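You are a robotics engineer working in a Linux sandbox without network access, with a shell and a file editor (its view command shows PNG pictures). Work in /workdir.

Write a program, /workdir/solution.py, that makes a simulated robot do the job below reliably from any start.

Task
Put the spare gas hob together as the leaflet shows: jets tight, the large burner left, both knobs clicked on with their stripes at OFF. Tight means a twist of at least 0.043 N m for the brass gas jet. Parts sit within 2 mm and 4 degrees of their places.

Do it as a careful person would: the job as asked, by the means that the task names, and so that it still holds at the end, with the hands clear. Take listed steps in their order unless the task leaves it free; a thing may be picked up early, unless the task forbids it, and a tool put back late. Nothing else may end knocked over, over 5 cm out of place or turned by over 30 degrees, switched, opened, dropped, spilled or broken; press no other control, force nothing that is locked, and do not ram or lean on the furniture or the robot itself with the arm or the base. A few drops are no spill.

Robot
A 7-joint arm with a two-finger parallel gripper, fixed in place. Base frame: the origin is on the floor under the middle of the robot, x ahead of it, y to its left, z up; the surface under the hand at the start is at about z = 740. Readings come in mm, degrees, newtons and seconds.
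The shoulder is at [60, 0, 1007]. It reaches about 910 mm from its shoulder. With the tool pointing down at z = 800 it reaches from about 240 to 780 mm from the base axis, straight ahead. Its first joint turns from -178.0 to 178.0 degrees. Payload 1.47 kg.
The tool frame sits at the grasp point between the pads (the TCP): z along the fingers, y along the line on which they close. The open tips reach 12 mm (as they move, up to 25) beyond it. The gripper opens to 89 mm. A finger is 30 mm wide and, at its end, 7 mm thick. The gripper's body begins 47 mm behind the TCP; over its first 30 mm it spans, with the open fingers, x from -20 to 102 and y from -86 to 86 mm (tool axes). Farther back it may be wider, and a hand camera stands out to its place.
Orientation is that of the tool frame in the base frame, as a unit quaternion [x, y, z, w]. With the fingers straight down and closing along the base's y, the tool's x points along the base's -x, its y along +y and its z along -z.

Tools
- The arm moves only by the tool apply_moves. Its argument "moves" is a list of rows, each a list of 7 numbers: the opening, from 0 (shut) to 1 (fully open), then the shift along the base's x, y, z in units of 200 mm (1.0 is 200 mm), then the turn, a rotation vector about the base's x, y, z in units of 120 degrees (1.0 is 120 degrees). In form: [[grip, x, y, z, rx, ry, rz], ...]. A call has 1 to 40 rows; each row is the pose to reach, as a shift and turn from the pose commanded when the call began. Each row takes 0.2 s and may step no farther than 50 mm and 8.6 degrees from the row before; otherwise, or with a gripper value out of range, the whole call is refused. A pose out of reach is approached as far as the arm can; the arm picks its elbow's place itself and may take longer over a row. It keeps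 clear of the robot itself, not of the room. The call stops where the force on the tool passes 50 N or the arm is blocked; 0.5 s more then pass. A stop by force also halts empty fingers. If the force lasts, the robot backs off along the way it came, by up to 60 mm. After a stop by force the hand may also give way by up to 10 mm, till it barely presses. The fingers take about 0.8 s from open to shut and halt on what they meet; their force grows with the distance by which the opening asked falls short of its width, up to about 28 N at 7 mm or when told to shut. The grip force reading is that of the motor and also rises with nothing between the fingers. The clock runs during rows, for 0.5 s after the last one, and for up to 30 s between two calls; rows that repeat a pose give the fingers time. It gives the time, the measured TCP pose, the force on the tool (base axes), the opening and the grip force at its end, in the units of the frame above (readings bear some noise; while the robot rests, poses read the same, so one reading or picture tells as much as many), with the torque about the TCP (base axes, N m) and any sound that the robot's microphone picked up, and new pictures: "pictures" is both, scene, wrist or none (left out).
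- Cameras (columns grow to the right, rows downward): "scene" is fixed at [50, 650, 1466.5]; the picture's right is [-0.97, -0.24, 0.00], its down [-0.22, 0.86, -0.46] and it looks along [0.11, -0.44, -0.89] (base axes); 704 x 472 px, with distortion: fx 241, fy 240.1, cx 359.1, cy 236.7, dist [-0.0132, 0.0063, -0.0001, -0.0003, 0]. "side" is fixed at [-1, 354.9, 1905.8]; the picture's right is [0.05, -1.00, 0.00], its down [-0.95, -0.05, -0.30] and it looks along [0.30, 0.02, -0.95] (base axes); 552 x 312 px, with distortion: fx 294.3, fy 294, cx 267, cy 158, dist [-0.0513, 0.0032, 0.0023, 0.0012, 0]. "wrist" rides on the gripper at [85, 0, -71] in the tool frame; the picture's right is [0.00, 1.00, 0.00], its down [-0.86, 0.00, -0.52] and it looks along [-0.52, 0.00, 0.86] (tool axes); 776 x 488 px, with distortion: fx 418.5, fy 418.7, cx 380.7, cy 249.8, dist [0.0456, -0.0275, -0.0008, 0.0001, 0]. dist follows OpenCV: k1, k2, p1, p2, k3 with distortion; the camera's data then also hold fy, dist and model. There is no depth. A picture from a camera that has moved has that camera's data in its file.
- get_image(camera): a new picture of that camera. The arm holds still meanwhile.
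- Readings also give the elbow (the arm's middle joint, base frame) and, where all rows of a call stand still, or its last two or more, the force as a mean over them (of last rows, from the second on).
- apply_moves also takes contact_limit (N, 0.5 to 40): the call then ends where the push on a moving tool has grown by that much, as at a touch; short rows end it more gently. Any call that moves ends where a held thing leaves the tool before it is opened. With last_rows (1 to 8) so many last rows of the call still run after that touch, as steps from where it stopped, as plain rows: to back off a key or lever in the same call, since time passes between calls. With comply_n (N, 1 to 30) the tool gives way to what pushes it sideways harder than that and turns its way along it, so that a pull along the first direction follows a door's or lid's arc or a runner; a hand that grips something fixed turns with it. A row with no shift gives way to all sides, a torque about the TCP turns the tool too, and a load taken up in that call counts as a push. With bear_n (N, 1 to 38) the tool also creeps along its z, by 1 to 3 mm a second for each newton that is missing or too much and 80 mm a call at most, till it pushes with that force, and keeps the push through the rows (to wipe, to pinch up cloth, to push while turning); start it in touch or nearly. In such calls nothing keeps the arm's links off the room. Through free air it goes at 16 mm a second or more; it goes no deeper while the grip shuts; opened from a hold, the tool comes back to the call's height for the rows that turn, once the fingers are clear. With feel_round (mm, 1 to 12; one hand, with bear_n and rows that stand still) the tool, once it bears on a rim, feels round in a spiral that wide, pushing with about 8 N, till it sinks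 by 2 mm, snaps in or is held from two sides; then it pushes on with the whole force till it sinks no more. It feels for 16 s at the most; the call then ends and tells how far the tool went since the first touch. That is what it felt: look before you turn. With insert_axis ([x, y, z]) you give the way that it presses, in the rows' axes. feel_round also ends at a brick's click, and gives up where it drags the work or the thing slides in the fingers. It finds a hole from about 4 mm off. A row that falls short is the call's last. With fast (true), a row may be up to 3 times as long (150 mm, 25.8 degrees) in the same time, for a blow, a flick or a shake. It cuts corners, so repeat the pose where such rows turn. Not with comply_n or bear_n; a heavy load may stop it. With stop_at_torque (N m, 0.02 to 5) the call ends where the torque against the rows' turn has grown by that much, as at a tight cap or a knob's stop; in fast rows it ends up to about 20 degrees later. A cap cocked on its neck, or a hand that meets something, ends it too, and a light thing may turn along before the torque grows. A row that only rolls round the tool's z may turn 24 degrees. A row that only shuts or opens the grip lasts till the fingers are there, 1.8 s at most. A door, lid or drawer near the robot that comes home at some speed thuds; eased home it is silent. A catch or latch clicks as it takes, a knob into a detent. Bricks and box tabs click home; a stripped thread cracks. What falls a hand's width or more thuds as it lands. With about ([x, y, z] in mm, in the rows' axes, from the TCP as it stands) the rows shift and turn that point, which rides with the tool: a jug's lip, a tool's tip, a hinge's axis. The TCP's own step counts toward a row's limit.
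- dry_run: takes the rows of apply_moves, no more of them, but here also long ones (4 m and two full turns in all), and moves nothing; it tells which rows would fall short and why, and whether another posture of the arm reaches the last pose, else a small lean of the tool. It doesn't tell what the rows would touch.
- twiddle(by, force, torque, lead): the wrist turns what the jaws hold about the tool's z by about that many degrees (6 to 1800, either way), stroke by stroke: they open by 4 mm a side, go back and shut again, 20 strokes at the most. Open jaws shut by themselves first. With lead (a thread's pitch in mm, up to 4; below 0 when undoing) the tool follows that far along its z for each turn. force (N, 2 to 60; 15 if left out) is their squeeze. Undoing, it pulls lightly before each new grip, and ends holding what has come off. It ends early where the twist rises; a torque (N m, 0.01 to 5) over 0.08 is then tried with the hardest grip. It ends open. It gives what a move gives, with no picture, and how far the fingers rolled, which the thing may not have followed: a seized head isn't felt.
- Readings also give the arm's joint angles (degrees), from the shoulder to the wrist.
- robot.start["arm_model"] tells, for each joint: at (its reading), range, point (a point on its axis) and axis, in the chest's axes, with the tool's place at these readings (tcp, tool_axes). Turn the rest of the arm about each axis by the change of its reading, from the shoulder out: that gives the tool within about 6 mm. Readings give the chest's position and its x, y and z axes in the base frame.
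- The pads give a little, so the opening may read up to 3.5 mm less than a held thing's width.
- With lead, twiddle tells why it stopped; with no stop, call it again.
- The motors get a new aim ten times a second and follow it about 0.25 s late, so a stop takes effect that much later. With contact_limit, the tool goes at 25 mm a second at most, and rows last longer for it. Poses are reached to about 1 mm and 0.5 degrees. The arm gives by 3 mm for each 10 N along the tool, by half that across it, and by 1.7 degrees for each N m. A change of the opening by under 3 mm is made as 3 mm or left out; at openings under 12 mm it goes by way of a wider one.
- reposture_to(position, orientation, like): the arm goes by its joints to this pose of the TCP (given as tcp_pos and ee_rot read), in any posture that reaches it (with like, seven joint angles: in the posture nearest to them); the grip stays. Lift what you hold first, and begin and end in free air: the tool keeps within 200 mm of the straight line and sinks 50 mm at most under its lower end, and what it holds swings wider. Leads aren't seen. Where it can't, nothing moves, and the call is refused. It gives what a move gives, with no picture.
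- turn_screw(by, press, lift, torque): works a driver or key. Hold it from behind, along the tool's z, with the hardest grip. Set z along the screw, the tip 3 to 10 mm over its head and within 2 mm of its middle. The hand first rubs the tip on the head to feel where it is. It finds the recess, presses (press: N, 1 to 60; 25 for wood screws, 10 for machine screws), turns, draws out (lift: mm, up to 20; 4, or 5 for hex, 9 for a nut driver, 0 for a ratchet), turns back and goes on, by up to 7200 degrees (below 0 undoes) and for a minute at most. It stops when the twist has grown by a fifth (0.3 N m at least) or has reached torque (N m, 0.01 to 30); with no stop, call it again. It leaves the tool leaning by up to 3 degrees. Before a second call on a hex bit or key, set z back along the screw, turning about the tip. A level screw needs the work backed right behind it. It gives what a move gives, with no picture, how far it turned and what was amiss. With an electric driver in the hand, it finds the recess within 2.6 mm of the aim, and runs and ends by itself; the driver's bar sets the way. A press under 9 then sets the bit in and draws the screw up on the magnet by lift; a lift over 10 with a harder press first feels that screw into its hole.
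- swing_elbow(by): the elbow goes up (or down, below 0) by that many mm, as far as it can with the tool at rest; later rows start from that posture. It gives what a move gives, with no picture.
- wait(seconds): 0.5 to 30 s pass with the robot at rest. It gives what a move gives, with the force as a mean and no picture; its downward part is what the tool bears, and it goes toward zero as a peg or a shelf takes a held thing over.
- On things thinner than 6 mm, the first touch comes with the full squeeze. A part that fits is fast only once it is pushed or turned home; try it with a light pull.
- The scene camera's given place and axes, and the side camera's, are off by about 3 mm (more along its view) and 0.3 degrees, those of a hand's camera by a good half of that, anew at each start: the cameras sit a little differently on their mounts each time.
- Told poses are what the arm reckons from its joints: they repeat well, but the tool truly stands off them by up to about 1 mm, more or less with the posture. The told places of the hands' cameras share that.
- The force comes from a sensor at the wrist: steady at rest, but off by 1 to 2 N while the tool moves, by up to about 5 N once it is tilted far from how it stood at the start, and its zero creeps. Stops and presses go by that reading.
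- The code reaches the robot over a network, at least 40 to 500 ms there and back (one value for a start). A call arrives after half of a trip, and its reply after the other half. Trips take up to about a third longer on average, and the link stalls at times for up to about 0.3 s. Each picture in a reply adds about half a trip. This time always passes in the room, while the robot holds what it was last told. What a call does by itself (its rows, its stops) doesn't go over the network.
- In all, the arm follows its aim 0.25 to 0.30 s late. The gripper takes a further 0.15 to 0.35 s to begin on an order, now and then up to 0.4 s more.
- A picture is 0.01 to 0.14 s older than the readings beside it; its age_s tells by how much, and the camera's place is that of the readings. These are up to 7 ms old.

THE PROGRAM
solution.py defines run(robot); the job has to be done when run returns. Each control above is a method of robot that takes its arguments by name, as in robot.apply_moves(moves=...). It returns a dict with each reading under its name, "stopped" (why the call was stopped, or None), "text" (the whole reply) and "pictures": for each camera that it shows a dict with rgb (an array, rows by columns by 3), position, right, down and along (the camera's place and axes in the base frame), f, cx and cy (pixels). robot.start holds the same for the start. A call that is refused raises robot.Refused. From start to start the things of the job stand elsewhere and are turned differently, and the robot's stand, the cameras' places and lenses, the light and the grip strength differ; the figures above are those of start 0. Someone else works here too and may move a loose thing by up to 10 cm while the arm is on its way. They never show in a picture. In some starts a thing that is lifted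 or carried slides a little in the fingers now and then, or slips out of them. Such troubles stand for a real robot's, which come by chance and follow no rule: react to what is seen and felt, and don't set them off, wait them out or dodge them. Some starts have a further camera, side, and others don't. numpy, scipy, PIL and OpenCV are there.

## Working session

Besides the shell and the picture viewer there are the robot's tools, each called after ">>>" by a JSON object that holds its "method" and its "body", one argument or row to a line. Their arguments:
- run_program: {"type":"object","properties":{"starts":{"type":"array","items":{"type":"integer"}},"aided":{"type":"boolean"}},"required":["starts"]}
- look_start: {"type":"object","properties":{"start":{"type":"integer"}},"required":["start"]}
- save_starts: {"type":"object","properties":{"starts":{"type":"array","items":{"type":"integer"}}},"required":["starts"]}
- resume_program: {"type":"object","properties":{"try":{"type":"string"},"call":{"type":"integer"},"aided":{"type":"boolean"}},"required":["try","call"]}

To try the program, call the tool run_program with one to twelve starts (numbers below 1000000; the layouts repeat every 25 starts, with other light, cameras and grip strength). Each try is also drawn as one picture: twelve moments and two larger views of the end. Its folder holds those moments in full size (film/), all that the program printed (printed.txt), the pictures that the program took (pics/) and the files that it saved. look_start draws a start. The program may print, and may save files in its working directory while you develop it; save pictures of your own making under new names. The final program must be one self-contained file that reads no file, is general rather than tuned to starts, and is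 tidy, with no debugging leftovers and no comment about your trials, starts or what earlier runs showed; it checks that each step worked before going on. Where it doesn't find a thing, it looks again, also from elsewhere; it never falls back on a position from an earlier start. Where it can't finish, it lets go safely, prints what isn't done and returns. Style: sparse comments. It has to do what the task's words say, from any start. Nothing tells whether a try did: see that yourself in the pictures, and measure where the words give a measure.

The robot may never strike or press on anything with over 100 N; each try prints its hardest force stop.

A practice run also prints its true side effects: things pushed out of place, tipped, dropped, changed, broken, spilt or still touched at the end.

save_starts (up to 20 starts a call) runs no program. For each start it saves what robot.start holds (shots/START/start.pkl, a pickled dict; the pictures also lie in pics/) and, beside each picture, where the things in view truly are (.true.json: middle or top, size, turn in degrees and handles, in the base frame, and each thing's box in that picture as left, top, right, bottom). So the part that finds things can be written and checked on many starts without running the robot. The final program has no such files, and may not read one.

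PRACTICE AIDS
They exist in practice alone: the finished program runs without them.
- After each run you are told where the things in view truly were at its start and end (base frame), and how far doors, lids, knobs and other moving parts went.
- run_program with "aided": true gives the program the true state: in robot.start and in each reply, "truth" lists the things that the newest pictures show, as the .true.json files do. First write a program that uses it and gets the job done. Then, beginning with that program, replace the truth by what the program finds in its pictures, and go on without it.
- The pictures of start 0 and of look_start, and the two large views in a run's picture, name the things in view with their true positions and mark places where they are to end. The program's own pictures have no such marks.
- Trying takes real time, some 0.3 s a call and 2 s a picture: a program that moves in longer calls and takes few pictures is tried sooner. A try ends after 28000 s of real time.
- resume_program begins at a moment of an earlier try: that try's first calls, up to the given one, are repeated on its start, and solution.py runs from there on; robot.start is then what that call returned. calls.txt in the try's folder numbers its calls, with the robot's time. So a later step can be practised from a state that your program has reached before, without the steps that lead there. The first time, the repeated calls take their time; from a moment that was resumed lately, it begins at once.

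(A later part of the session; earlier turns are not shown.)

>>> {"method": "run_program", "body": {
  "starts": [49002,50003,51006,52007,53009,54012,55013,56014,57015,58016,59020,60023],
  "aided": true
}}

```text
start 49002: the program ran to its end; ended at 1437 s after 671 calls; force stops 0; side effects: none; picture: runs/051_start49002/film.png
truly, at the start (base frame, mm): spare gas hob middle [526.0, 422.0, 770.0], turned -45.0 degrees; mixing tube middle [317.0, 298.0, 753.0], turned 3.0 degrees; steel drip ring middle [622.0, 79.0, 747.0], turned 6.0 degrees; large burner crown middle [746.0, -1.0, 749.0], turned 103.0 degrees; large burner cap middle [674.0, -62.0, 748.0], turned -133.0 degrees; iron pan support middle [834.0, 186.0, 768.0], turned -80.0 degrees; mixing tube middle [367.0, 352.0, 753.0], turned 38.0 degrees; steel drip ring middle [188.0, 488.0, 747.0], turned 50.0 degrees; small burner crown middle [153.0, 602.0, 749.0], turned -82.0 degrees; small burner cap middle [152.0, 795.0, 748.0], turned -29.0 degrees; iron pan support middle [321.0, 630.0, 768.0], turned -39.0 degrees; brass gas jet middle [417.0, 248.0, 747.0], turned -10.0 degrees; black gas knob middle [453.0, 197.0, 753.0], turned 117.0 degrees; brass gas jet middle [397.0, 323.0, 747.0], turned 11.0 degrees; black gas knob middle [291.0, 419.0, 753.0], turned -25.0 degrees
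truly, at the end (base frame, mm): spare gas hob middle [526.0, 422.0, 770.0], turned -45.0 degrees; mixing tube middle [602.0, 390.0, 803.0], turned -15.0 degrees; steel drip ring middle [602.0, 389.0, 797.0], turned 35.0 degrees; large burner crown middle [478.0, 513.0, 817.0], turned 154.0 degrees; large burner cap middle [477.0, 513.0, 828.0], turned -77.0 degrees; iron pan support middle [602.0, 389.0, 818.0], turned -45.0 degrees; mixing tube middle [477.0, 513.0, 803.0], turned 36.0 degrees; steel drip ring middle [477.0, 513.0, 797.0], turned 27.0 degrees; small burner crown middle [602.0, 389.0, 817.0], turned -135.0 degrees; small burner cap middle [602.0, 389.0, 828.0], turned -71.0 degrees; iron pan support middle [478.0, 513.0, 818.0], turned -45.0 degrees; brass gas jet middle [602.0, 389.0, 799.0], turned 140.0 degrees; black gas knob middle [519.0, 305.0, 805.0], turned -45.0 degrees; brass gas jet middle [477.0, 513.0, 799.0], turned 165.0 degrees; black gas knob middle [394.0, 429.0, 805.0], turned -45.0 degrees; gas hob leaflet middle [680.0, 662.0, 873.0], turned -48.0 degrees
stopped in row 5: the held thing left the tool; the commanded pose is now the measured one; trying again
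the knob does not find its seat; trying again
the knob does not find its seat; trying again
calls 671 pictures 144 time 1436.6

start 50003: the program ran to its end; ended at 347 s after 157 calls; force stops 17, the hardest at 50 N; side effects: hob body is still touched; hob jet small is still touched; picture: runs/051_start50003/film.png
truly, at the start (base frame, mm): spare gas hob middle [723.0, 85.0, 770.0], turned -86.0 degrees; mixing tube middle [443.0, -69.0, 753.0], turned -12.0 degrees; steel drip ring middle [491.0, -257.0, 747.0], turned 131.0 degrees; large burner crown middle [781.0, -407.0, 749.0], turned -142.0 degrees; large burner cap middle [560.0, -485.0, 748.0], turned -79.0 degrees; iron pan support middle [685.0, -225.0, 768.0], turned -98.0 degrees; mixing tube middle [552.0, 120.0, 753.0], turned 37.0 degrees; steel drip ring middle [552.0, 391.0, 747.0], turned -80.0 degrees; small burner crown middle [591.0, 525.0, 749.0], turned 53.0 degrees; small burner cap middle [502.0, 548.0, 748.0], turned 23.0 degrees; iron pan support middle [736.0, 446.0, 768.0], turned 80.0 degrees; brass gas jet middle [501.0, -41.0, 747.0], turned 94.0 degrees; black gas knob middle [538.0, -95.0, 753.0], turned -77.0 degrees; brass gas jet middle [508.0, 49.0, 747.0], turned -141.0 degrees; black gas knob middle [503.0, 228.0, 753.0], turned -4.0 degrees
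truly, at the end (base frame, mm): spare gas hob middle [723.0, 85.0, 770.0], turned -86.0 degrees; mixing tube middle [443.0, -69.0, 753.0], turned -12.0 degrees; steel drip ring middle [491.0, -257.0, 747.0], turned 131.0 degrees; large burner crown middle [781.0, -407.0, 749.0], turned -142.0 degrees; large burner cap middle [560.0, -485.0, 748.0], turned -79.0 degrees; iron pan support middle [685.0, -225.0, 768.0], turned -98.0 degrees; mixing tube middle [552.0, 120.0, 753.0], turned 37.0 degrees; steel drip ring middle [552.0, 391.0, 747.0], turned -80.0 degrees; small burner crown middle [591.0, 525.0, 749.0], turned 53.0 degrees; small burner cap middle [502.0, 548.0, 748.0], turned 23.0 degrees; iron pan support middle [736.0, 446.0, 768.0], turned 80.0 degrees; brass gas jet middle [745.0, 186.0, 799.0], turned 94.0 degrees; black gas knob middle [538.0, -95.0, 753.0], turned -77.0 degrees; brass gas jet middle [640.0, 90.0, 797.0], turned 4.0 degrees; black gas knob middle [503.0, 228.0, 753.0], turned -4.0 degrees; gas hob leaflet middle [1010.0, 54.0, 873.0], turned -92.0 degrees
d in row 2: the force on the tool passed its limit at 50 N (the readings are from after the stop); the commanded pose is now the measured one; trying again
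stopped in row 2: the force on the tool passed its limit at 50 N (the readings are from after the stop); the commanded pose is now the measured one; trying again
stopped in row 17: the force on the tool passed its limit at 50 N (the readings are from after the stop); the commanded pose is now the measured one; trying again
stopped in row 16: the force on the tool passed its limit at 50 N (the readings are from after the stop); the commanded pose is now the measured one; trying again
stopped in row 17: the force on the tool passed its limit at 50 N (the readings are from after the stop); the commanded pose is now the measured one; trying again
stopped in row 16: the force on the tool passed its limit at 50 N (the readings are from after the stop); the commanded pose is now the measured one; trying again
stopped in row 1: the force on the tool passed its limit at 50 N (the readings are from after the stop); the commanded pose is now the measured one; trying again
stopped in row 1: the force on the tool passed its limit at 50 N (the readings are from after the stop); the commanded pose is now the measured one; trying again
stopped in row 1: the force on the tool passed its limit at 50 N (the readings are from after the stop); the commanded pose is now the measured one; trying again
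stopped in row 1: the force on the tool passed its limit at 50 N (the readings are from after the stop); the commanded pose is now the measured one; trying again
the jet would not go on
stopped in row 18: the force on the tool passed its limit at 50 N (the readings are from after the stop); the commanded pose is now the measured one
stopped in row 1: the force on the tool passed its limit at 50 N (the readings are from after the stop); the commanded pose is now the measured one
stopped in row 1: the force on the tool passed its limit at 50 N (the readings are from after the stop); the commanded pose is now the measured one
Not done: the right jet
Not done: the left mixing tube
Not done: the right mixing tube
Not done: the left drip ring
Not done: the right drip ring
Not done: the left large crown
Not done: the right small crown
Not done: the left large cap
Not done: the right small cap
Not done: the left pan support
Not done: the right pan support
Not done: the left knob
Not done: the right knob
calls 157 pictures 26 time 347.2

start 51006: the program ran to its end; ended at 882 s after 493 calls; force stops 0; side effects: none; picture: runs/051_start51006/film.png
truly, at the start (base frame, mm): spare gas hob middle [507.0, 449.0, 770.0], turned -45.0 degrees; mixing tube middle [326.0, 279.0, 753.0], turned -161.0 degrees; steel drip ring middle [560.0, 88.0, 747.0], turned 135.0 degrees; large burner crown middle [596.0, 197.0, 749.0], turned 44.0 degrees; large burner cap middle [665.0, -18.0, 748.0], turned -36.0 degrees; iron pan support middle [783.0, 173.0, 768.0], turned -74.0 degrees; mixing tube middle [270.0, 445.0, 753.0], turned 68.0 degrees; steel drip ring middle [138.0, 550.0, 747.0], turned 68.0 degrees; small burner crown middle [168.0, 724.0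, 749.0], turned -131.0 degrees; small burner cap middle [292.0, 592.0, 748.0], turned 70.0 degrees; iron pan support middle [348.0, 787.0, 768.0], turned -24.0 degrees; brass gas jet middle [369.0, 250.0, 747.0], turned -33.0 degrees; black gas knob middle [486.0, 158.0, 753.0], turned 142.0 degrees; brass gas jet middle [441.0, 245.0, 747.0], turned -26.0 degrees; black gas knob middle [313.0, 366.0, 753.0], turned -94.0 degrees
truly, at the end (base frame, mm): spare gas hob middle [507.0, 448.0, 770.0], turned -45.0 degrees; mixing tube middle [584.0, 416.0, 803.0], turned -165.0 degrees; steel drip ring middle [583.0, 415.0, 797.0], turned 164.0 degrees; large burner crown middle [459.0, 540.0, 817.0], turned 77.0 degrees; large burner cap middle [459.0, 539.0, 828.0], turned 4.0 degrees; iron pan support middle [584.0, 415.0, 818.0], turned -45.0 degrees; mixing tube middle [459.0, 540.0, 803.0], turned 58.0 degrees; steel drip ring middle [459.0, 540.0, 797.0], turned 41.0 degrees; small burner crown middle [583.0, 416.0, 817.0], turned -175.0 degrees; small burner cap middle [583.0, 416.0, 828.0], turned 40.0 degrees; iron pan support middle [459.0, 539.0, 818.0], turned -45.0 degrees; black gas knob middle [500.0, 332.0, 805.0], turned -45.0 degrees; black gas knob middle [375.0, 456.0, 805.0], turned -44.0 degrees; gas hob leaflet middle [718.0, 611.0, 873.0], turned -40.0 degrees
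calls 493 pictures 105 time 882.3

start 52007: the program ran to its end; ended at 849 s after 459 calls; force stops 0; side effects: none; picture: runs/051_start52007/film.png
truly, at the start (base frame, mm): spare gas hob middle [665.0, -50.0, 770.0], turned -92.0 degrees; mixing tube middle [441.0, -138.0, 753.0], turned 46.0 degrees; steel drip ring middle [450.0, -341.0, 747.0], turned 91.0 degrees; large burner crown middle [429.0, -537.0, 749.0], turned 88.0 degrees; large burner cap middle [659.0, -510.0, 748.0], turned -54.0 degrees; iron pan support middle [636.0, -345.0, 768.0], turned -97.0 degrees; mixing tube middle [430.0, -254.0, 753.0], turned 2.0 degrees; steel drip ring middle [482.0, 267.0, 747.0], turned -92.0 degrees; small burner crown middle [531.0, 468.0, 749.0], turned -64.0 degrees; small burner cap middle [453.0, 513.0, 748.0], turned 125.0 degrees; iron pan support middle [694.0, 273.0, 768.0], turned 2.0 degrees; brass gas jet middle [496.0, -137.0, 747.0], turned -27.0 degrees; black gas knob middle [492.0, -242.0, 753.0], turned 112.0 degrees; brass gas jet middle [493.0, 7.0, 747.0], turned -78.0 degrees; black gas knob middle [486.0, 88.0, 753.0], turned -134.0 degrees
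truly, at the end (base frame, mm): spare gas hob middle [665.0, -50.0, 770.0], turned -92.0 degrees; mixing tube middle [698.0, 48.0, 803.0], turned 72.0 degrees; steel drip ring middle [693.0, -128.0, 797.0], turned 121.0 degrees; large burner crown middle [698.0, 49.0, 817.0], turned 84.0 degrees; large burner cap middle [697.0, 49.0, 828.0], turned -9.0 degrees; iron pan support middle [692.0, -128.0, 818.0], turned -92.0 degrees; mixing tube middle [693.0, -128.0, 803.0], turned 2.0 degrees; steel drip ring middle [698.0, 48.0, 797.0], turned -122.0 degrees; small burner crown middle [692.0, -127.0, 817.0], turned -117.0 degrees; small burner cap middle [692.0, -127.0, 828.0], turned 76.0 degrees; iron pan support middle [697.0, 49.0, 818.0], turned -2.0 degrees; black gas knob middle [575.0, -125.0, 805.0], turned -91.0 degrees; black gas knob middle [579.0, 51.0, 805.0], turned -92.0 degrees; gas hob leaflet middle [946.0, -50.0, 873.0], turned -94.0 degrees
calls 459 pictures 101 time 849.1

start 53009: the program ran to its end; ended at 1275 s after 646 calls; force stops 0; side effects: none; picture: runs/051_start53009/film.png
truly, at the start (base frame, mm): spare gas hob middle [649.0, 87.0, 770.0], turned -95.0 degrees; mixing tube middle [413.0, -43.0, 753.0], turned -109.0 degrees; steel drip ring middle [473.0, -236.0, 747.0], turned -88.0 degrees; large burner crown middle [589.0, -294.0, 749.0], turned -23.0 degrees; large burner cap middle [471.0, -365.0, 748.0], turned 27.0 degrees; iron pan support middle [738.0, -309.0, 768.0], turned 98.0 degrees; mixing tube middle [438.0, 74.0, 753.0], turned 118.0 degrees; steel drip ring middle [514.0, 401.0, 747.0], turned -15.0 degrees; small burner crown middle [525.0, 587.0, 749.0], turned 151.0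 degrees; small burner cap middle [438.0, 564.0, 748.0], turned 85.0 degrees; iron pan support middle [710.0, 428.0, 768.0], turned -65.0 degrees; brass gas jet middle [419.0, 13.0, 747.0], turned -37.0 degrees; black gas knob middle [443.0, -129.0, 753.0], turned -100.0 degrees; brass gas jet middle [487.0, 141.0, 747.0], turned 159.0 degrees; black gas knob middle [455.0, 198.0, 753.0], turned 174.0 degrees
truly, at the end (base frame, mm): spare gas hob middle [649.0, 87.0, 770.0], turned -95.0 degrees; mixing tube middle [674.0, 8.0, 803.0], turned -107.0 degrees; steel drip ring middle [673.0, 8.0, 797.0], turned -58.0 degrees; large burner crown middle [687.0, 182.0, 817.0], turned 30.0 degrees; large burner cap middle [686.0, 182.0, 828.0], turned 88.0 degrees; iron pan support middle [674.0, 8.0, 818.0], turned 86.0 degrees; mixing tube middle [688.0, 183.0, 803.0], turned 120.0 degrees; steel drip ring middle [687.0, 183.0, 797.0], turned -40.0 degrees; small burner crown middle [673.0, 8.0, 817.0], turned 103.0 degrees; small burner cap middle [672.0, 8.0, 828.0], turned 74.0 degrees; iron pan support middle [687.0, 183.0, 818.0], turned -95.0 degrees; brass gas jet middle [673.0, 8.0, 799.0], turned 66.0 degrees; black gas knob middle [555.0, 17.0, 805.0], turned -95.0 degrees; brass gas jet middle [687.0, 183.0, 799.0], turned 82.0 degrees; black gas knob middle [569.0, 193.0, 805.0], turned -95.0 degrees; gas hob leaflet middle [937.0, 136.0, 873.0], turned -93.0 degrees
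the mixing tube has slid in the fingers; trying again
the mixing tube has slid in the fingers; trying again
stopped in row 7: the held thing left the tool; the commanded pose is now the measured one; trying again
the pan support is no longer where it was; trying again
calls 646 pictures 149 time 1274.3

start 54012: the program ran to its end; ended at 923 s after 491 calls; force stops 0; side effects: none; picture: runs/051_start54012/film.png
truly, at the start (base frame, mm): spare gas hob middle [442.0, 477.0, 770.0], turned -43.0 degrees; mixing tube middle [181.0, 439.0, 753.0], turned 137.0 degrees; steel drip ring middle [605.0, 206.0, 747.0], turned -52.0 degrees; large burner crown middle [678.0, 11.0, 749.0], turned 63.0 degrees; large burner cap middle [588.0, 60.0, 748.0], turned 58.0 degrees; iron pan support middle [770.0, 324.0, 768.0], turned 8.0 degrees; mixing tube middle [244.0, 419.0, 753.0], turned 140.0 degrees; steel drip ring middle [183.0, 603.0, 747.0], turned -49.0 degrees; small burner crown middle [75.0, 745.0, 749.0], turned 114.0 degrees; small burner cap middle [51.0, 658.0, 748.0], turned 174.0 degrees; iron pan support middle [257.0, 788.0, 768.0], turned 176.0 degrees; brass gas jet middle [389.0, 300.0, 747.0], turned -80.0 degrees; black gas knob middle [420.0, 234.0, 753.0], turned -23.0 degrees; brass gas jet middle [327.0, 304.0, 747.0], turned -20.0 degrees; black gas knob middle [127.0, 496.0, 753.0], turned 147.0 degrees
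truly, at the end (base frame, mm): spare gas hob middle [442.0, 477.0, 770.0], turned -43.0 degrees; mixing tube middle [391.0, 567.0, 803.0], turned 138.0 degrees; steel drip ring middle [518.0, 447.0, 797.0], turned -26.0 degrees; large burner crown middle [392.0, 567.0, 817.0], turned 127.0 degrees; large burner cap middle [391.0, 567.0, 828.0], turned 112.0 degrees; iron pan support middle [520.0, 446.0, 818.0], turned 47.0 degrees; mixing tube middle [519.0, 447.0, 803.0], turned 125.0 degrees; steel drip ring middle [391.0, 567.0, 797.0], turned -69.0 degrees; small burner crown middle [519.0, 447.0, 817.0], turned 65.0 degrees; small burner cap middle [519.0, 447.0, 828.0], turned 127.0 degrees; iron pan support middle [391.0, 567.0, 818.0], turned 137.0 degrees; brass gas jet middle [390.0, 567.0, 799.0], turned 135.0 degrees; black gas knob middle [438.0, 360.0, 805.0], turned -43.0 degrees; brass gas jet middle [519.0, 446.0, 799.0], turned 143.0 degrees; black gas knob middle [310.0, 481.0, 805.0], turned -43.0 degrees; gas hob leaflet middle [669.0, 697.0, 873.0], turned -47.0 degrees
calls 491 pictures 107 time 923.0

start 55013: the program ran to its end; ended at 802 s after 444 calls; force stops 0; side effects: none; picture: runs/051_start55013/film.png
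truly, at the start (base frame, mm): spare gas hob middle [652.0, 7.0, 770.0], turned -90.0 degrees; mixing tube middle [476.0, 76.0, 753.0], turned 67.0 degrees; steel drip ring middle [525.0, -283.0, 747.0], turned 113.0 degrees; large burner crown middle [722.0, -491.0, 749.0], turned 73.0 degrees; large burner cap middle [509.0, -418.0, 748.0], turned -29.0 degrees; iron pan support middle [724.0, -311.0, 768.0], turned -177.0 degrees; mixing tube middle [497.0, -27.0, 753.0], turned -49.0 degrees; steel drip ring middle [452.0, 310.0, 747.0], turned 161.0 degrees; small burner crown middle [688.0, 256.0, 749.0], turned -90.0 degrees; small burner cap middle [566.0, 282.0, 748.0], turned 171.0 degrees; iron pan support middle [797.0, 427.0, 768.0], turned 29.0 degrees; brass gas jet middle [426.0, 121.0, 747.0], turned 172.0 degrees; black gas knob middle [490.0, -97.0, 753.0], turned 12.0 degrees; brass gas jet middle [491.0, 189.0, 747.0], turned -176.0 degrees; black gas knob middle [423.0, 196.0, 753.0], turned -125.0 degrees
truly, at the end (base frame, mm): spare gas hob middle [652.0, 7.0, 770.0], turned -90.0 degrees; mixing tube middle [682.0, 106.0, 803.0], turned 64.0 degrees; steel drip ring middle [683.0, -69.0, 797.0], turned 137.0 degrees; large burner crown middle [683.0, 106.0, 817.0], turned 121.0 degrees; large burner cap middle [683.0, 106.0, 828.0], turned 24.0 degrees; iron pan support middle [683.0, -70.0, 818.0], turned 180.0 degrees; mixing tube middle [683.0, -70.0, 803.0], turned -52.0 degrees; steel drip ring middle [682.0, 106.0, 797.0], turned 132.0 degrees; small burner crown middle [682.0, -70.0, 817.0], turned -119.0 degrees; small burner cap middle [682.0, -70.0, 828.0], turned 136.0 degrees; iron pan support middle [683.0, 107.0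, 818.0], turned 0.0 degrees; black gas knob middle [564.0, -69.0, 805.0], turned -90.0 degrees; black gas knob middle [564.0, 107.0, 805.0], turned -90.0 degrees; gas hob leaflet middle [952.0, 95.0, 873.0], turned -90.0 degrees
calls 444 pictures 99 time 801.4

start 56014: the program ran to its end; ended at 795 s after 462 calls; force stops 0; side effects: none; picture: runs/051_start56014/film.png
truly, at the start (base frame, mm): spare gas hob middle [492.0, 434.0, 770.0], turned -47.0 degrees; mixing tube middle [305.0, 377.0, 753.0], turned -13.0 degrees; steel drip ring middle [493.0, 116.0, 747.0], turned -157.0 degrees; large burner crown middle [726.0, 92.0, 749.0], turned 32.0 degrees; large burner cap middle [696.0, -33.0, 748.0], turned -105.0 degrees; iron pan support middle [753.0, 274.0, 768.0], turned 127.0 degrees; mixing tube middle [239.0, 370.0, 753.0], turned -176.0 degrees; steel drip ring middle [160.0, 533.0, 747.0], turned -23.0 degrees; small burner crown middle [49.0, 782.0, 749.0], turned 175.0 degrees; small burner cap middle [132.0, 679.0, 748.0], turned 47.0 degrees; iron pan support middle [295.0, 664.0, 768.0], turned -34.0 degrees; brass gas jet middle [397.0, 303.0, 747.0], turned 44.0 degrees; black gas knob middle [366.0, 261.0, 753.0], turned -21.0 degrees; brass gas jet middle [268.0, 306.0, 747.0], turned 7.0 degrees; black gas knob middle [247.0, 445.0, 753.0], turned -60.0 degrees
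truly, at the end (base frame, mm): spare gas hob middle [492.0, 434.0, 770.0], turned -47.0 degrees; mixing tube middle [567.0, 398.0, 803.0], turned -38.0 degrees; steel drip ring middle [567.0, 397.0, 797.0], turned -135.0 degrees; large burner crown middle [448.0, 527.0, 817.0], turned 73.0 degrees; large burner cap middle [447.0, 526.0, 828.0], turned -48.0 degrees; iron pan support middle [566.0, 398.0, 818.0], turned 133.0 degrees; mixing tube middle [448.0, 527.0, 803.0], turned -171.0 degrees; steel drip ring middle [447.0, 527.0, 797.0], turned -50.0 degrees; small burner crown middle [567.0, 398.0, 817.0], turned 112.0 degrees; small burner cap middle [566.0, 398.0, 828.0], turned 2.0 degrees; iron pan support middle [447.0, 527.0, 818.0], turned -47.0 degrees; brass gas jet middle [566.0, 397.0, 799.0], turned 137.0 degrees; black gas knob middle [480.0, 317.0, 805.0], turned -47.0 degrees; brass gas jet middle [447.0, 527.0, 799.0], turned 150.0 degrees; black gas knob middle [360.0, 447.0, 805.0], turned -48.0 degrees; gas hob leaflet middle [599.0, 741.0, 873.0], turned -40.0 degrees
calls 462 pictures 101 time 794.8

start 57015: the program ran to its end; ended at 921 s after 527 calls; force stops 0; side effects: none; picture: runs/051_start57015/film.png
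truly, at the start (base frame, mm): spare gas hob middle [674.0, 111.0, 770.0], turned -94.0 degrees; mixing tube middle [509.0, -2.0, 753.0], turned 5.0 degrees; steel drip ring middle [469.0, -168.0, 747.0], turned -96.0 degrees; large burner crown middle [584.0, -261.0, 749.0], turned 142.0 degrees; large burner cap middle [483.0, -325.0, 748.0], turned -133.0 degrees; iron pan support middle [721.0, -254.0, 768.0], turned -94.0 degrees; mixing tube middle [468.0, 183.0, 753.0], turned -177.0 degrees; steel drip ring middle [520.0, 459.0, 747.0], turned 37.0 degrees; small burner crown middle [581.0, 584.0, 749.0], turned -84.0 degrees; small burner cap middle [451.0, 631.0, 748.0], turned 76.0 degrees; iron pan support middle [777.0, 479.0, 768.0], turned -47.0 degrees; brass gas jet middle [460.0, 40.0, 747.0], turned 86.0 degrees; black gas knob middle [444.0, -26.0, 753.0], turned -105.0 degrees; brass gas jet middle [400.0, 132.0, 747.0], turned 24.0 degrees; black gas knob middle [485.0, 310.0, 753.0], turned 34.0 degrees
truly, at the end (base frame, mm): spare gas hob middle [673.0, 111.0, 770.0], turned -94.0 degrees; mixing tube middle [698.0, 32.0, 803.0], turned -10.0 degrees; steel drip ring middle [698.0, 32.0, 797.0], turned -69.0 degrees; large burner crown middle [711.0, 207.0, 817.0], turned -174.0 degrees; large burner cap middle [711.0, 207.0, 828.0], turned -78.0 degrees; iron pan support middle [697.0, 31.0, 818.0], turned -95.0 degrees; mixing tube middle [712.0, 207.0, 803.0], turned 179.0 degrees; steel drip ring middle [711.0, 207.0, 797.0], turned 11.0 degrees; small burner crown middle [698.0, 32.0, 817.0], turned -130.0 degrees; small burner cap middle [697.0, 32.0, 828.0], turned 37.0 degrees; iron pan support middle [712.0, 207.0, 818.0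], turned -95.0 degrees; black gas knob middle [580.0, 41.0, 805.0], turned -94.0 degrees; black gas knob middle [593.0, 216.0, 805.0], turned -95.0 degrees; gas hob leaflet middle [941.0, 54.0, 873.0], turned -85.0 degrees
calls 527 pictures 125 time 921.2

start 58016: the program ran to its end; ended at 1077 s after 545 calls; force stops 0; side effects: none; picture: runs/051_start58016/film.png
truly, at the start (base frame, mm): spare gas hob middle [693.0, 109.0, 770.0], turned -90.0 degrees; mixing tube middle [509.0, 318.0, 753.0], turned 92.0 degrees; steel drip ring middle [586.0, -195.0, 747.0], turned 66.0 degrees; large burner crown middle [630.0, -368.0, 749.0], turned 51.0 degrees; large burner cap middle [530.0, -324.0, 748.0], turned 167.0 degrees; iron pan support middle [797.0, -218.0, 768.0], turned 137.0 degrees; mixing tube middle [529.0, 155.0, 753.0], turned 114.0 degrees; steel drip ring middle [553.0, 405.0, 747.0], turned -90.0 degrees; small burner crown middle [546.0, 506.0, 749.0], turned -106.0 degrees; small burner cap middle [585.0, 620.0, 748.0], turned 148.0 degrees; iron pan support middle [752.0, 454.0, 768.0], turned 39.0 degrees; brass gas jet middle [515.0, 49.0, 747.0], turned -162.0 degrees; black gas knob middle [464.0, -7.0, 753.0], turned -180.0 degrees; brass gas jet middle [476.0, 164.0, 747.0], turned 104.0 degrees; black gas knob middle [488.0, 263.0, 753.0], turned 130.0 degrees
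truly, at the end (base frame, mm): spare gas hob middle [693.0, 109.0, 770.0], turned -90.0 degrees; mixing tube middle [724.0, 208.0, 803.0], turned 66.0 degrees; steel drip ring middle [723.0, 31.0, 797.0], turned 90.0 degrees; large burner crown middle [723.0, 208.0, 817.0], turned 96.0 degrees; large burner cap middle [723.0, 208.0, 828.0], turned -141.0 degrees; iron pan support middle [723.0, 31.0, 818.0], turned -180.0 degrees; mixing tube middle [724.0, 32.0, 803.0], turned 91.0 degrees; steel drip ring middle [723.0, 208.0, 797.0], turned -114.0 degrees; small burner crown middle [723.0, 31.0, 817.0], turned -149.0 degrees; small burner cap middle [723.0, 31.0, 828.0], turned 101.0 degrees; iron pan support middle [724.0, 208.0, 818.0], turned 0.0 degrees; brass gas jet middle [723.0, 32.0, 799.0], turned 74.0 degrees; black gas knob middle [605.0, 32.0, 805.0], turned -90.0 degrees; brass gas jet middle [723.0, 208.0, 799.0], turned 113.0 degrees; black gas knob middle [605.0, 208.0, 805.0], turned -90.0 degrees; gas hob leaflet middle [1014.0, 197.0, 873.0], turned -90.0 degrees
calls 545 pictures 122 time 1076.3

start 59020: the program ran to its end; ended at 924 s after 485 calls; force stops 0; side effects: none; picture: runs/051_start59020/film.png
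truly, at the start (base frame, mm): spare gas hob middle [455.0, 356.0, 770.0], turned -39.0 degrees; mixing tube middle [574.0, -85.0, 753.0], turned 50.0 degrees; steel drip ring middle [528.0, 23.0, 747.0], turned -29.0 degrees; large burner crown middle [707.0, -39.0, 749.0], turned 145.0 degrees; large burner cap middle [657.0, -140.0, 748.0], turned -159.0 degrees; iron pan support middle [758.0, 135.0, 768.0], turned -65.0 degrees; mixing tube middle [289.0, 250.0, 753.0], turned 70.0 degrees; steel drip ring middle [-46.0, 568.0, 747.0], turned -62.0 degrees; small burner crown middle [125.0, 535.0, 749.0], turned -57.0 degrees; small burner cap middle [84.0, 657.0, 748.0], turned -97.0 degrees; iron pan support middle [280.0, 639.0, 768.0], turned 149.0 degrees; brass gas jet middle [443.0, 126.0, 747.0], turned 55.0 degrees; black gas knob middle [581.0, 121.0, 753.0], turned 148.0 degrees; brass gas jet middle [350.0, 113.0, 747.0], turned 27.0 degrees; black gas knob middle [201.0, 354.0, 753.0], turned 36.0 degrees
truly, at the end (base frame, mm): spare gas hob middle [455.0, 356.0, 770.0], turned -39.0 degrees; mixing tube middle [534.0, 331.0, 803.0], turned 80.0 degrees; steel drip ring middle [534.0, 330.0, 797.0], turned 3.0 degrees; large burner crown middle [398.0, 443.0, 817.0], turned -164.0 degrees; large burner cap middle [398.0, 442.0, 828.0], turned -93.0 degrees; iron pan support middle [534.0, 331.0, 818.0], turned -39.0 degrees; mixing tube middle [398.0, 443.0, 803.0], turned 73.0 degrees; steel drip ring middle [397.0, 443.0, 797.0], turned -109.0 degrees; small burner crown middle [534.0, 331.0, 817.0], turned -100.0 degrees; small burner cap middle [534.0, 331.0, 828.0], turned -151.0 degrees; iron pan support middle [398.0, 442.0, 818.0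], turned 141.0 degrees; brass gas jet middle [534.0, 330.0, 799.0], turned 145.0 degrees; black gas knob middle [459.0, 239.0, 805.0], turned -39.0 degrees; brass gas jet middle [398.0, 442.0, 799.0], turned 146.0 degrees; black gas knob middle [323.0, 351.0, 805.0], turned -39.0 degrees; gas hob leaflet middle [663.0, 538.0, 873.0], turned -49.0 degrees
calls 485 pictures 106 time 923.3

start 60023: the program ran to its end; ended at 965 s after 517 calls; force stops 0; side effects: none; picture: runs/051_start60023/film.png
truly, at the start (base frame, mm): spare gas hob middle [522.0, -20.0, 770.0], turned -89.0 degrees; mixing tube middle [356.0, -1.0, 753.0], turned 101.0 degrees; steel drip ring middle [352.0, -348.0, 747.0], turned -81.0 degrees; large burner crown middle [515.0, -524.0, 749.0], turned -46.0 degrees; large burner cap middle [350.0, -564.0, 748.0], turned 48.0 degrees; iron pan support middle [586.0, -379.0, 768.0], turned -5.0 degrees; mixing tube middle [382.0, 376.0, 753.0], turned 58.0 degrees; steel drip ring middle [324.0, 244.0, 747.0], turned -92.0 degrees; small burner crown middle [351.0, 477.0, 749.0], turned 171.0 degrees; small burner cap middle [558.0, 443.0, 748.0], turned -42.0 degrees; iron pan support middle [519.0, 278.0, 768.0], turned -89.0 degrees; brass gas jet middle [353.0, -89.0, 747.0], turned 137.0 degrees; black gas knob middle [325.0, -176.0, 753.0], turned 150.0 degrees; brass gas jet middle [299.0, -25.0, 747.0], turned -36.0 degrees; black gas knob middle [328.0, 104.0, 753.0], turned 121.0 degrees
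truly, at the end (base frame, mm): spare gas hob middle [522.0, -20.0, 770.0], turned -89.0 degrees; mixing tube middle [554.0, -97.0, 803.0], turned 89.0 degrees; steel drip ring middle [553.0, -97.0, 797.0], turned -43.0 degrees; large burner crown middle [550.0, 79.0, 817.0], turned 17.0 degrees; large burner cap middle [550.0, 79.0, 828.0], turned 105.0 degrees; iron pan support middle [553.0, -97.0, 818.0], turned 1.0 degrees; mixing tube middle [551.0, 79.0, 803.0], turned 24.0 degrees; steel drip ring middle [550.0, 78.0, 797.0], turned -126.0 degrees; small burner crown middle [553.0, -97.0, 817.0], turned 99.0 degrees; small burner cap middle [553.0, -96.0, 828.0], turned -94.0 degrees; iron pan support middle [551.0, 80.0, 818.0], turned -89.0 degrees; brass gas jet middle [553.0, -97.0, 799.0], turned 103.0 degrees; black gas knob middle [435.0, -99.0, 805.0], turned -89.0 degrees; brass gas jet middle [550.0, 79.0, 799.0], turned 117.0 degrees; black gas knob middle [432.0, 77.0, 805.0], turned -89.0 degrees; gas hob leaflet middle [798.0, -30.0, 873.0], turned -91.0 degrees
calls 517 pictures 102 time 964.2
```

```bash
cd /workdir; awk '$1+0>0{last=$1} last>=108' runs/051_start50003/log.txt | sed -E 's/the force on the tool passed its limit at 50 N \(the readings are from after the stop\)/FORCE/; s/; the commanded pose is now the measured one//' | cut -c1-230 | head -90
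```

```text
108 put_down.lower.go t 254.3 [641.5, 89.7, 818.9] F [0.6, -0.9, 2.4] Mz -0.02 w 13.7 q [6, 32, 3, 98, -2, 50, -84] stops so far: 1, the hardest at 50 N stopped in row 15: FORCE
!! advance stopped in row 15: FORCE
109 clear_hand.is_fast.go t 257.2 [640.6, 89.9, 827.1] F [-0.2, -0.3, 0.1] Mz -0.01 w 13.7 q [6, 31, 3, 98, -2, 51, -84] stops so far: 1, the hardest at 50 N
## is_fast False
## resting_hand at [0.0, -112.0, 0.0] head 90 pitch -0 tilt 90
110 travel.rise.go t 258.3 [640.3, 89.6, 852.6] F [-0.2, -0.4, 0.6] Mz -0.01 w 13.7 q [6, 29, 3, 97, -2, 54, -84] stops so far: 1, the hardest at 50 N
111 carry.travel.go t 259.2 [640.4, 89.5, 852.5] F [-0.1, -0.4, 0.4] Mz -0.01 w 13.7 q [6, 29, 3, 97, -2, 54, -84] stops so far: 1, the hardest at 50 N
112 put_down.descend.go t 260.9 [640.7, 89.7, 832.9] F [-0.1, -0.4, 0.1] Mz 0.0 w 13.7 q [6, 31, 3, 98, -2, 52, -84] stops so far: 1, the hardest at 50 N
113 put_down.lower.go t 264.6 [641.6, 89.9, 816.5] F [0.6, -0.3, 2.0] Mz 0.0 w 13.7 q [6, 32, 3, 98, -2, 49, -83] stops so far: 2, the hardest at 50 N stopped in row 15: FORCE
!! clear_hand stopped in row 15: FORCE
114 clear_hand.is_fast.go t 265.7 [639.9, 89.5, 815.1] F [-5.4, -3.1, 19.2] Mz 0.05 w 13.7 q [6, 32, 3, 98, -2, 49, -83] stops so far: 3, the hardest at 50 N stopped in row 2: FORCE
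!! is_fast stopped in row 2: FORCE
115 clear_hand.is_fast.go t 268.0 [640.7, 90.4, 827.4] F [0.1, -0.1, 0.0] Mz 0.0 w 13.7 q [6, 31, 3, 98, -2, 51, -83] stops so far: 3, the hardest at 50 N
## is_fast False
## resting_hand at [0.0, -112.0, 0.0] head 90 pitch -0 tilt 90
116 travel.rise.go t 269.2 [640.4, 90.3, 854.9] F [0.0, -0.1, 0.2] Mz 0.01 w 13.7 q [6, 29, 3, 97, -2, 54, -83] stops so far: 3, the hardest at 50 N
117 carry.travel.go t 270.1 [640.7, 89.2, 854.4] F [-0.1, -0.3, 0.2] Mz 0.0 w 13.7 q [6, 29, 3, 97, -2, 54, -84] stops so far: 3, the hardest at 50 N
118 put_down.descend.go t 271.8 [640.8, 89.4, 833.4] F [-0.1, -0.5, 0.3] Mz 0.01 w 13.7 q [6, 31, 3, 98, -2, 52, -83] stops so far: 3, the hardest at 50 N
119 put_down.lower.go t 275.7 [641.0, 89.8, 815.8] F [-0.1, -0.5, 0.8] Mz 0.01 w 13.7 q [6, 32, 3, 98, -3, 49, -83] stops so far: 4, the hardest at 50 N stopped in row 16: FORCE
!! clear_hand stopped in row 16: FORCE
120 clear_hand.is_fast.go t 277.2 [639.9, 90.3, 816.0] F [0.2, -0.3, 1.1] Mz 0.0 w 13.7 q [6, 32, 4, 98, -3, 49, -83] stops so far: 5, the hardest at 50 N stopped in row 2: FORCE
!! is_fast stopped in row 2: FORCE
121 clear_hand.is_fast.go t 279.2 [639.6, 90.0, 815.9] F [0.6, -0.5, 1.0] Mz 0.0 w 13.7 q [6, 32, 4, 99, -3, 49, -83] stops so far: 6, the hardest at 50 N stopped in row 2: FORCE
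!! is_fast stopped in row 2: FORCE
122 clear_hand.is_fast.go t 281.5 [639.4, 90.5, 827.1] F [0.0, -0.2, 0.3] Mz -0.01 w 13.7 q [6, 31, 4, 98, -3, 51, -83] stops so far: 6, the hardest at 50 N
## is_fast False
## resting_hand at [0.0, -112.0, 0.0] head 90 pitch -0 tilt 90
123 travel.rise.go t 282.6 [640.0, 89.7, 854.1] F [-0.1, -0.3, 0.4] Mz 0.0 w 13.7 q [6, 29, 4, 97, -2, 54, -83] stops so far: 6, the hardest at 50 N
124 carry.travel.go t 283.5 [640.0, 89.3, 854.0] F [-0.1, -0.4, 0.2] Mz -0.01 w 13.7 q [5, 29, 4, 97, -2, 54, -84] stops so far: 6, the hardest at 50 N
125 put_down.descend.go t 285.2 [640.9, 89.9, 834.3] F [-0.3, -0.2, 0.3] Mz 0.01 w 13.7 q [5, 31, 4, 98, -2, 52, -84] stops so far: 6, the hardest at 50 N
126 put_down.lower.go t 289.2 [641.5, 89.6, 815.4] F [0.0, -0.1, 1.9] Mz 0.0 w 13.7 q [5, 33, 4, 98, -2, 50, -84] stops so far: 7, the hardest at 50 N stopped in row 17: FORCE
!! clear_hand stopped in row 17: FORCE
127 clear_hand.is_fast.go t 291.5 [641.5, 89.8, 827.8] F [-0.3, -0.3, 0.4] Mz 0.0 w 13.7 q [5, 31, 4, 98, -2, 51, -84] stops so far: 7, the hardest at 50 N
## is_fast False
## resting_hand at [0.0, -112.0, 0.0] head 90 pitch -0 tilt 90
128 travel.rise.go t 292.6 [641.8, 90.0, 854.5] F [-0.2, -0.1, 0.3] Mz 0.0 w 13.7 q [5, 29, 4, 96, -2, 54, -84] stops so far: 7, the hardest at 50 N
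129 carry.travel.go t 293.6 [640.8, 89.8, 853.8] F [-0.3, -0.4, 0.5] Mz 0.0 w 13.7 q [5, 29, 4, 97, -3, 54, -83] stops so far: 7, the hardest at 50 N
130 put_down.descend.go t 295.1 [640.4, 89.8, 833.4] F [-0.2, -0.4, 0.5] Mz 0.01 w 13.7 q [5, 31, 4, 98, -3, 52, -83] stops so far: 7, the hardest at 50 N
131 put_down.lower.go t 298.8 [640.4, 90.1, 815.3] F [0.0, -0.3, 1.0] Mz 0.0 w 13.7 q [5, 32, 4, 98, -3, 49, -83] stops so far: 8, the hardest at 50 N stopped in row 16: FORCE
!! clear_hand stopped in row 16: FORCE
132 clear_hand.is_fast.go t 301.1 [641.0, 89.9, 826.9] F [-0.2, -0.4, 0.3] Mz 0.0 w 13.7 q [5, 31, 4, 98, -3, 51, -83] stops so far: 8, the hardest at 50 N
## is_fast False
## resting_hand at [0.0, -112.0, 0.0] head 90 pitch -0 tilt 90
133 travel.rise.go t 302.2 [640.9, 90.3, 854.8] F [-0.1, -0.5, 0.5] Mz 0.0 w 13.7 q [5, 29, 4, 97, -3, 54, -83] stops so far: 8, the hardest at 50 N
134 carry.travel.go t 303.1 [640.7, 90.2, 854.3] F [-0.2, -0.4, 0.4] Mz 0.0 w 13.7 q [5, 29, 4, 97, -3, 54, -83] stops so far: 8, the hardest at 50 N
135 put_down.descend.go t 304.9 [640.7, 90.0, 834.3] F [-0.2, -0.6, 0.6] Mz 0.0 w 13.7 q [5, 31, 4, 98, -3, 52, -83] stops so far: 8, the hardest at 50 N
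136 put_down.lower.go t 308.8 [641.4, 89.9, 815.6] F [-0.1, -0.5, 1.1] Mz 0.0 w 13.7 q [5, 32, 4, 98, -3, 49, -83] stops so far: 9, the hardest at 50 N stopped in row 17: FORCE
!! clear_hand stopped in row 17: FORCE
137 clear_hand.is_fast.go t 311.2 [641.2, 89.8, 827.9] F [-0.1, -0.2, 0.3] Mz -0.01 w 13.7 q [5, 31, 5, 98, -3, 51, -83] stops so far: 9, the hardest at 50 N
## is_fast False
## resting_hand at [0.0, -112.0, 0.0] head 90 pitch -0 tilt 90
138 travel.rise.go t 312.2 [641.1, 90.3, 854.1] F [-0.2, -0.2, 0.8] Mz 0.01 w 13.7 q [5, 29, 5, 97, -3, 54, -83] stops so far: 9, the hardest at 50 N
139 carry.travel.go t 313.2 [640.9, 90.2, 853.6] F [-0.2, -0.3, 0.6] Mz 0.01 w 13.7 q [5, 29, 5, 97, -3, 54, -83] stops so far: 9, the hardest at 50 N
140 put_down.descend.go t 314.9 [640.7, 89.7, 833.2] F [-0.2, -0.3, 0.4] Mz 0.0 w 13.7 q [5, 31, 5, 98, -3, 52, -83] stops so far: 9, the hardest at 50 N
141 put_down.lower.go t 318.8 [641.7, 89.8, 815.6] F [0.5, -0.3, 1.8] Mz -0.02 w 13.7 q [5, 33, 5, 98, -4, 49, -83] stops so far: 10, the hardest at 50 N stopped in row 16: FORCE
!! clear_hand stopped in row 16: FORCE
142 clear_hand.is_fast.go t 319.6 [641.6, 89.7, 815.8] F [0.0, -0.3, 1.1] Mz 0.0 w 13.7 q [5, 32, 5, 98, -4, 49, -83] stops so far: 11, the hardest at 50 N stopped in row 1: FORCE
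!! is_fast stopped in row 1: FORCE
143 clear_hand.is_fast.go t 320.4 [641.7, 89.1, 818.4] F [-0.2, -0.9, 2.5] Mz 0.01 w 13.7 q [5, 32, 5, 98, -4, 50, -83] stops so far: 12, the hardest at 50 N stopped in row 1: FORCE
!! is_fast stopped in row 1: FORCE
144 clear_hand.is_fast.go t 321.3 [641.3, 89.6, 815.2] F [-0.1, -0.2, 0.8] Mz 0.0 w 13.7 q [5, 33, 5, 98, -4, 50, -83] stops so far: 13, the hardest at 50 N stopped in row 1: FORCE
!! is_fast stopped in row 1: FORCE
145 clear_hand.is_fast.go t 322.7 [641.1, 89.6, 815.2] F [-0.3, -0.6, 0.8] Mz 0.01 w 13.7 q [5, 32, 5, 98, -4, 49, -83] stops so far: 14, the hardest at 50 N stopped in row 1: FORCE
!! is_fast stopped in row 1: FORCE
146 clear_hand.is_fast.go t 325.5 [640.7, 89.6, 827.4] F [-0.4, -0.3, 0.3] Mz -0.01 w 13.7 q [5, 31, 5, 98, -4, 51, -83] stops so far: 14, the hardest at 50 N
## is_fast False
## resting_hand at [0.0, -112.0, 0.0] head 90 pitch -0 tilt 90
147 travel.rise.go t 326.6 [641.1, 89.5, 854.9] F [-0.3, -0.3, 0.5] Mz 0.0 w 13.7 q [4, 29, 5, 97, -3, 54, -83] stops so far: 14, the hardest at 50 N
148 carry.travel.go t 327.5 [640.3, 90.4, 854.1] F [-0.3, -0.2, 0.6] Mz -0.01 w 13.7 q [4, 29, 5, 97, -3, 54, -83] stops so far: 14, the hardest at 50 N
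149 put_down.descend.go t 329.3 [640.4, 90.0, 833.9] F [-0.3, -0.3, 0.8] Mz -0.01 w 13.7 q [4, 31, 5, 98, -4, 52, -83] stops so far: 14, the hardest at 50 N
150 put_down.lower.go t 333.6 [640.6, 89.9, 815.8] F [0.2, -0.5, 2.3] Mz 0.01 w 13.7 q [4, 32, 5, 98, -4, 50, -83] stops so far: 15, the hardest at 50 N stopped in row 18: FORCE
!! clear_hand stopped in row 18: FORCE
151 clear_hand.is_fast.go t 334.9 [641.3, 89.8, 815.7] F [0.2, 0.0, 0.9] Mz -0.01 w 13.7 q [4, 32, 5, 98, -4, 49, -82] stops so far: 16, the hardest at 50 N stopped in row 1: FORCE
!! is_fast stopped in row 1: FORCE
152 clear_hand.is_fast.go t 337.2 [640.5, 89.8, 827.1] F [-0.2, -0.3, 0.6] Mz -0.01 w 13.7 q [4, 31, 5, 98, -4, 51, -82] stops so far: 16, the hardest at 50 N
## is_fast False
## resting_hand at [0.0, -112.0, 0.0] head 90 pitch -0 tilt 90
153 travel.rise.go t 338.9 [640.4, 89.9, 853.8] F [-0.2, -0.5, 0.5] Mz 0.0 w 13.7 q [4, 29, 6, 97, -4, 54, -83] stops so far: 16, the hardest at 50 N
154 carry.travel.go t 339.9 [640.4, 89.9, 853.8] F [-0.1, -0.5, 0.6] Mz 0.0 w 13.7 q [4, 29, 6, 97, -4, 54, -83] stops so far: 16, the hardest at 50 N
155 put_down.descend.go t 342.4 [640.5, 89.8, 834.5] F [-0.3, -0.3, 0.4] Mz 0.0 w 13.7 q [4, 31, 6, 98, -4, 52, -82] stops so far: 16, the hardest at 50 N
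156 put_down.lower.go t 346.2 [640.8, 89.8, 815.8] F [0.1, -0.8, 1.5] Mz -0.01 w 13.7 q [4, 32, 6, 98, -4, 49, -82] stops so far: 16, the hardest at 50 N stopped in row 15: TOUCH
157 put_down.let_go.grip t 347.2 [640.7, 89.8, 815.2] F [0.9, -0.3, 2.1] Mz -0.02 w 22.4 q [4, 32, 6, 98, -4, 49, -82] stops so far: 17, the hardest at 50 N stopped in row 1: FORCE
!! clear_hand stopped in row 1: FORCE
```

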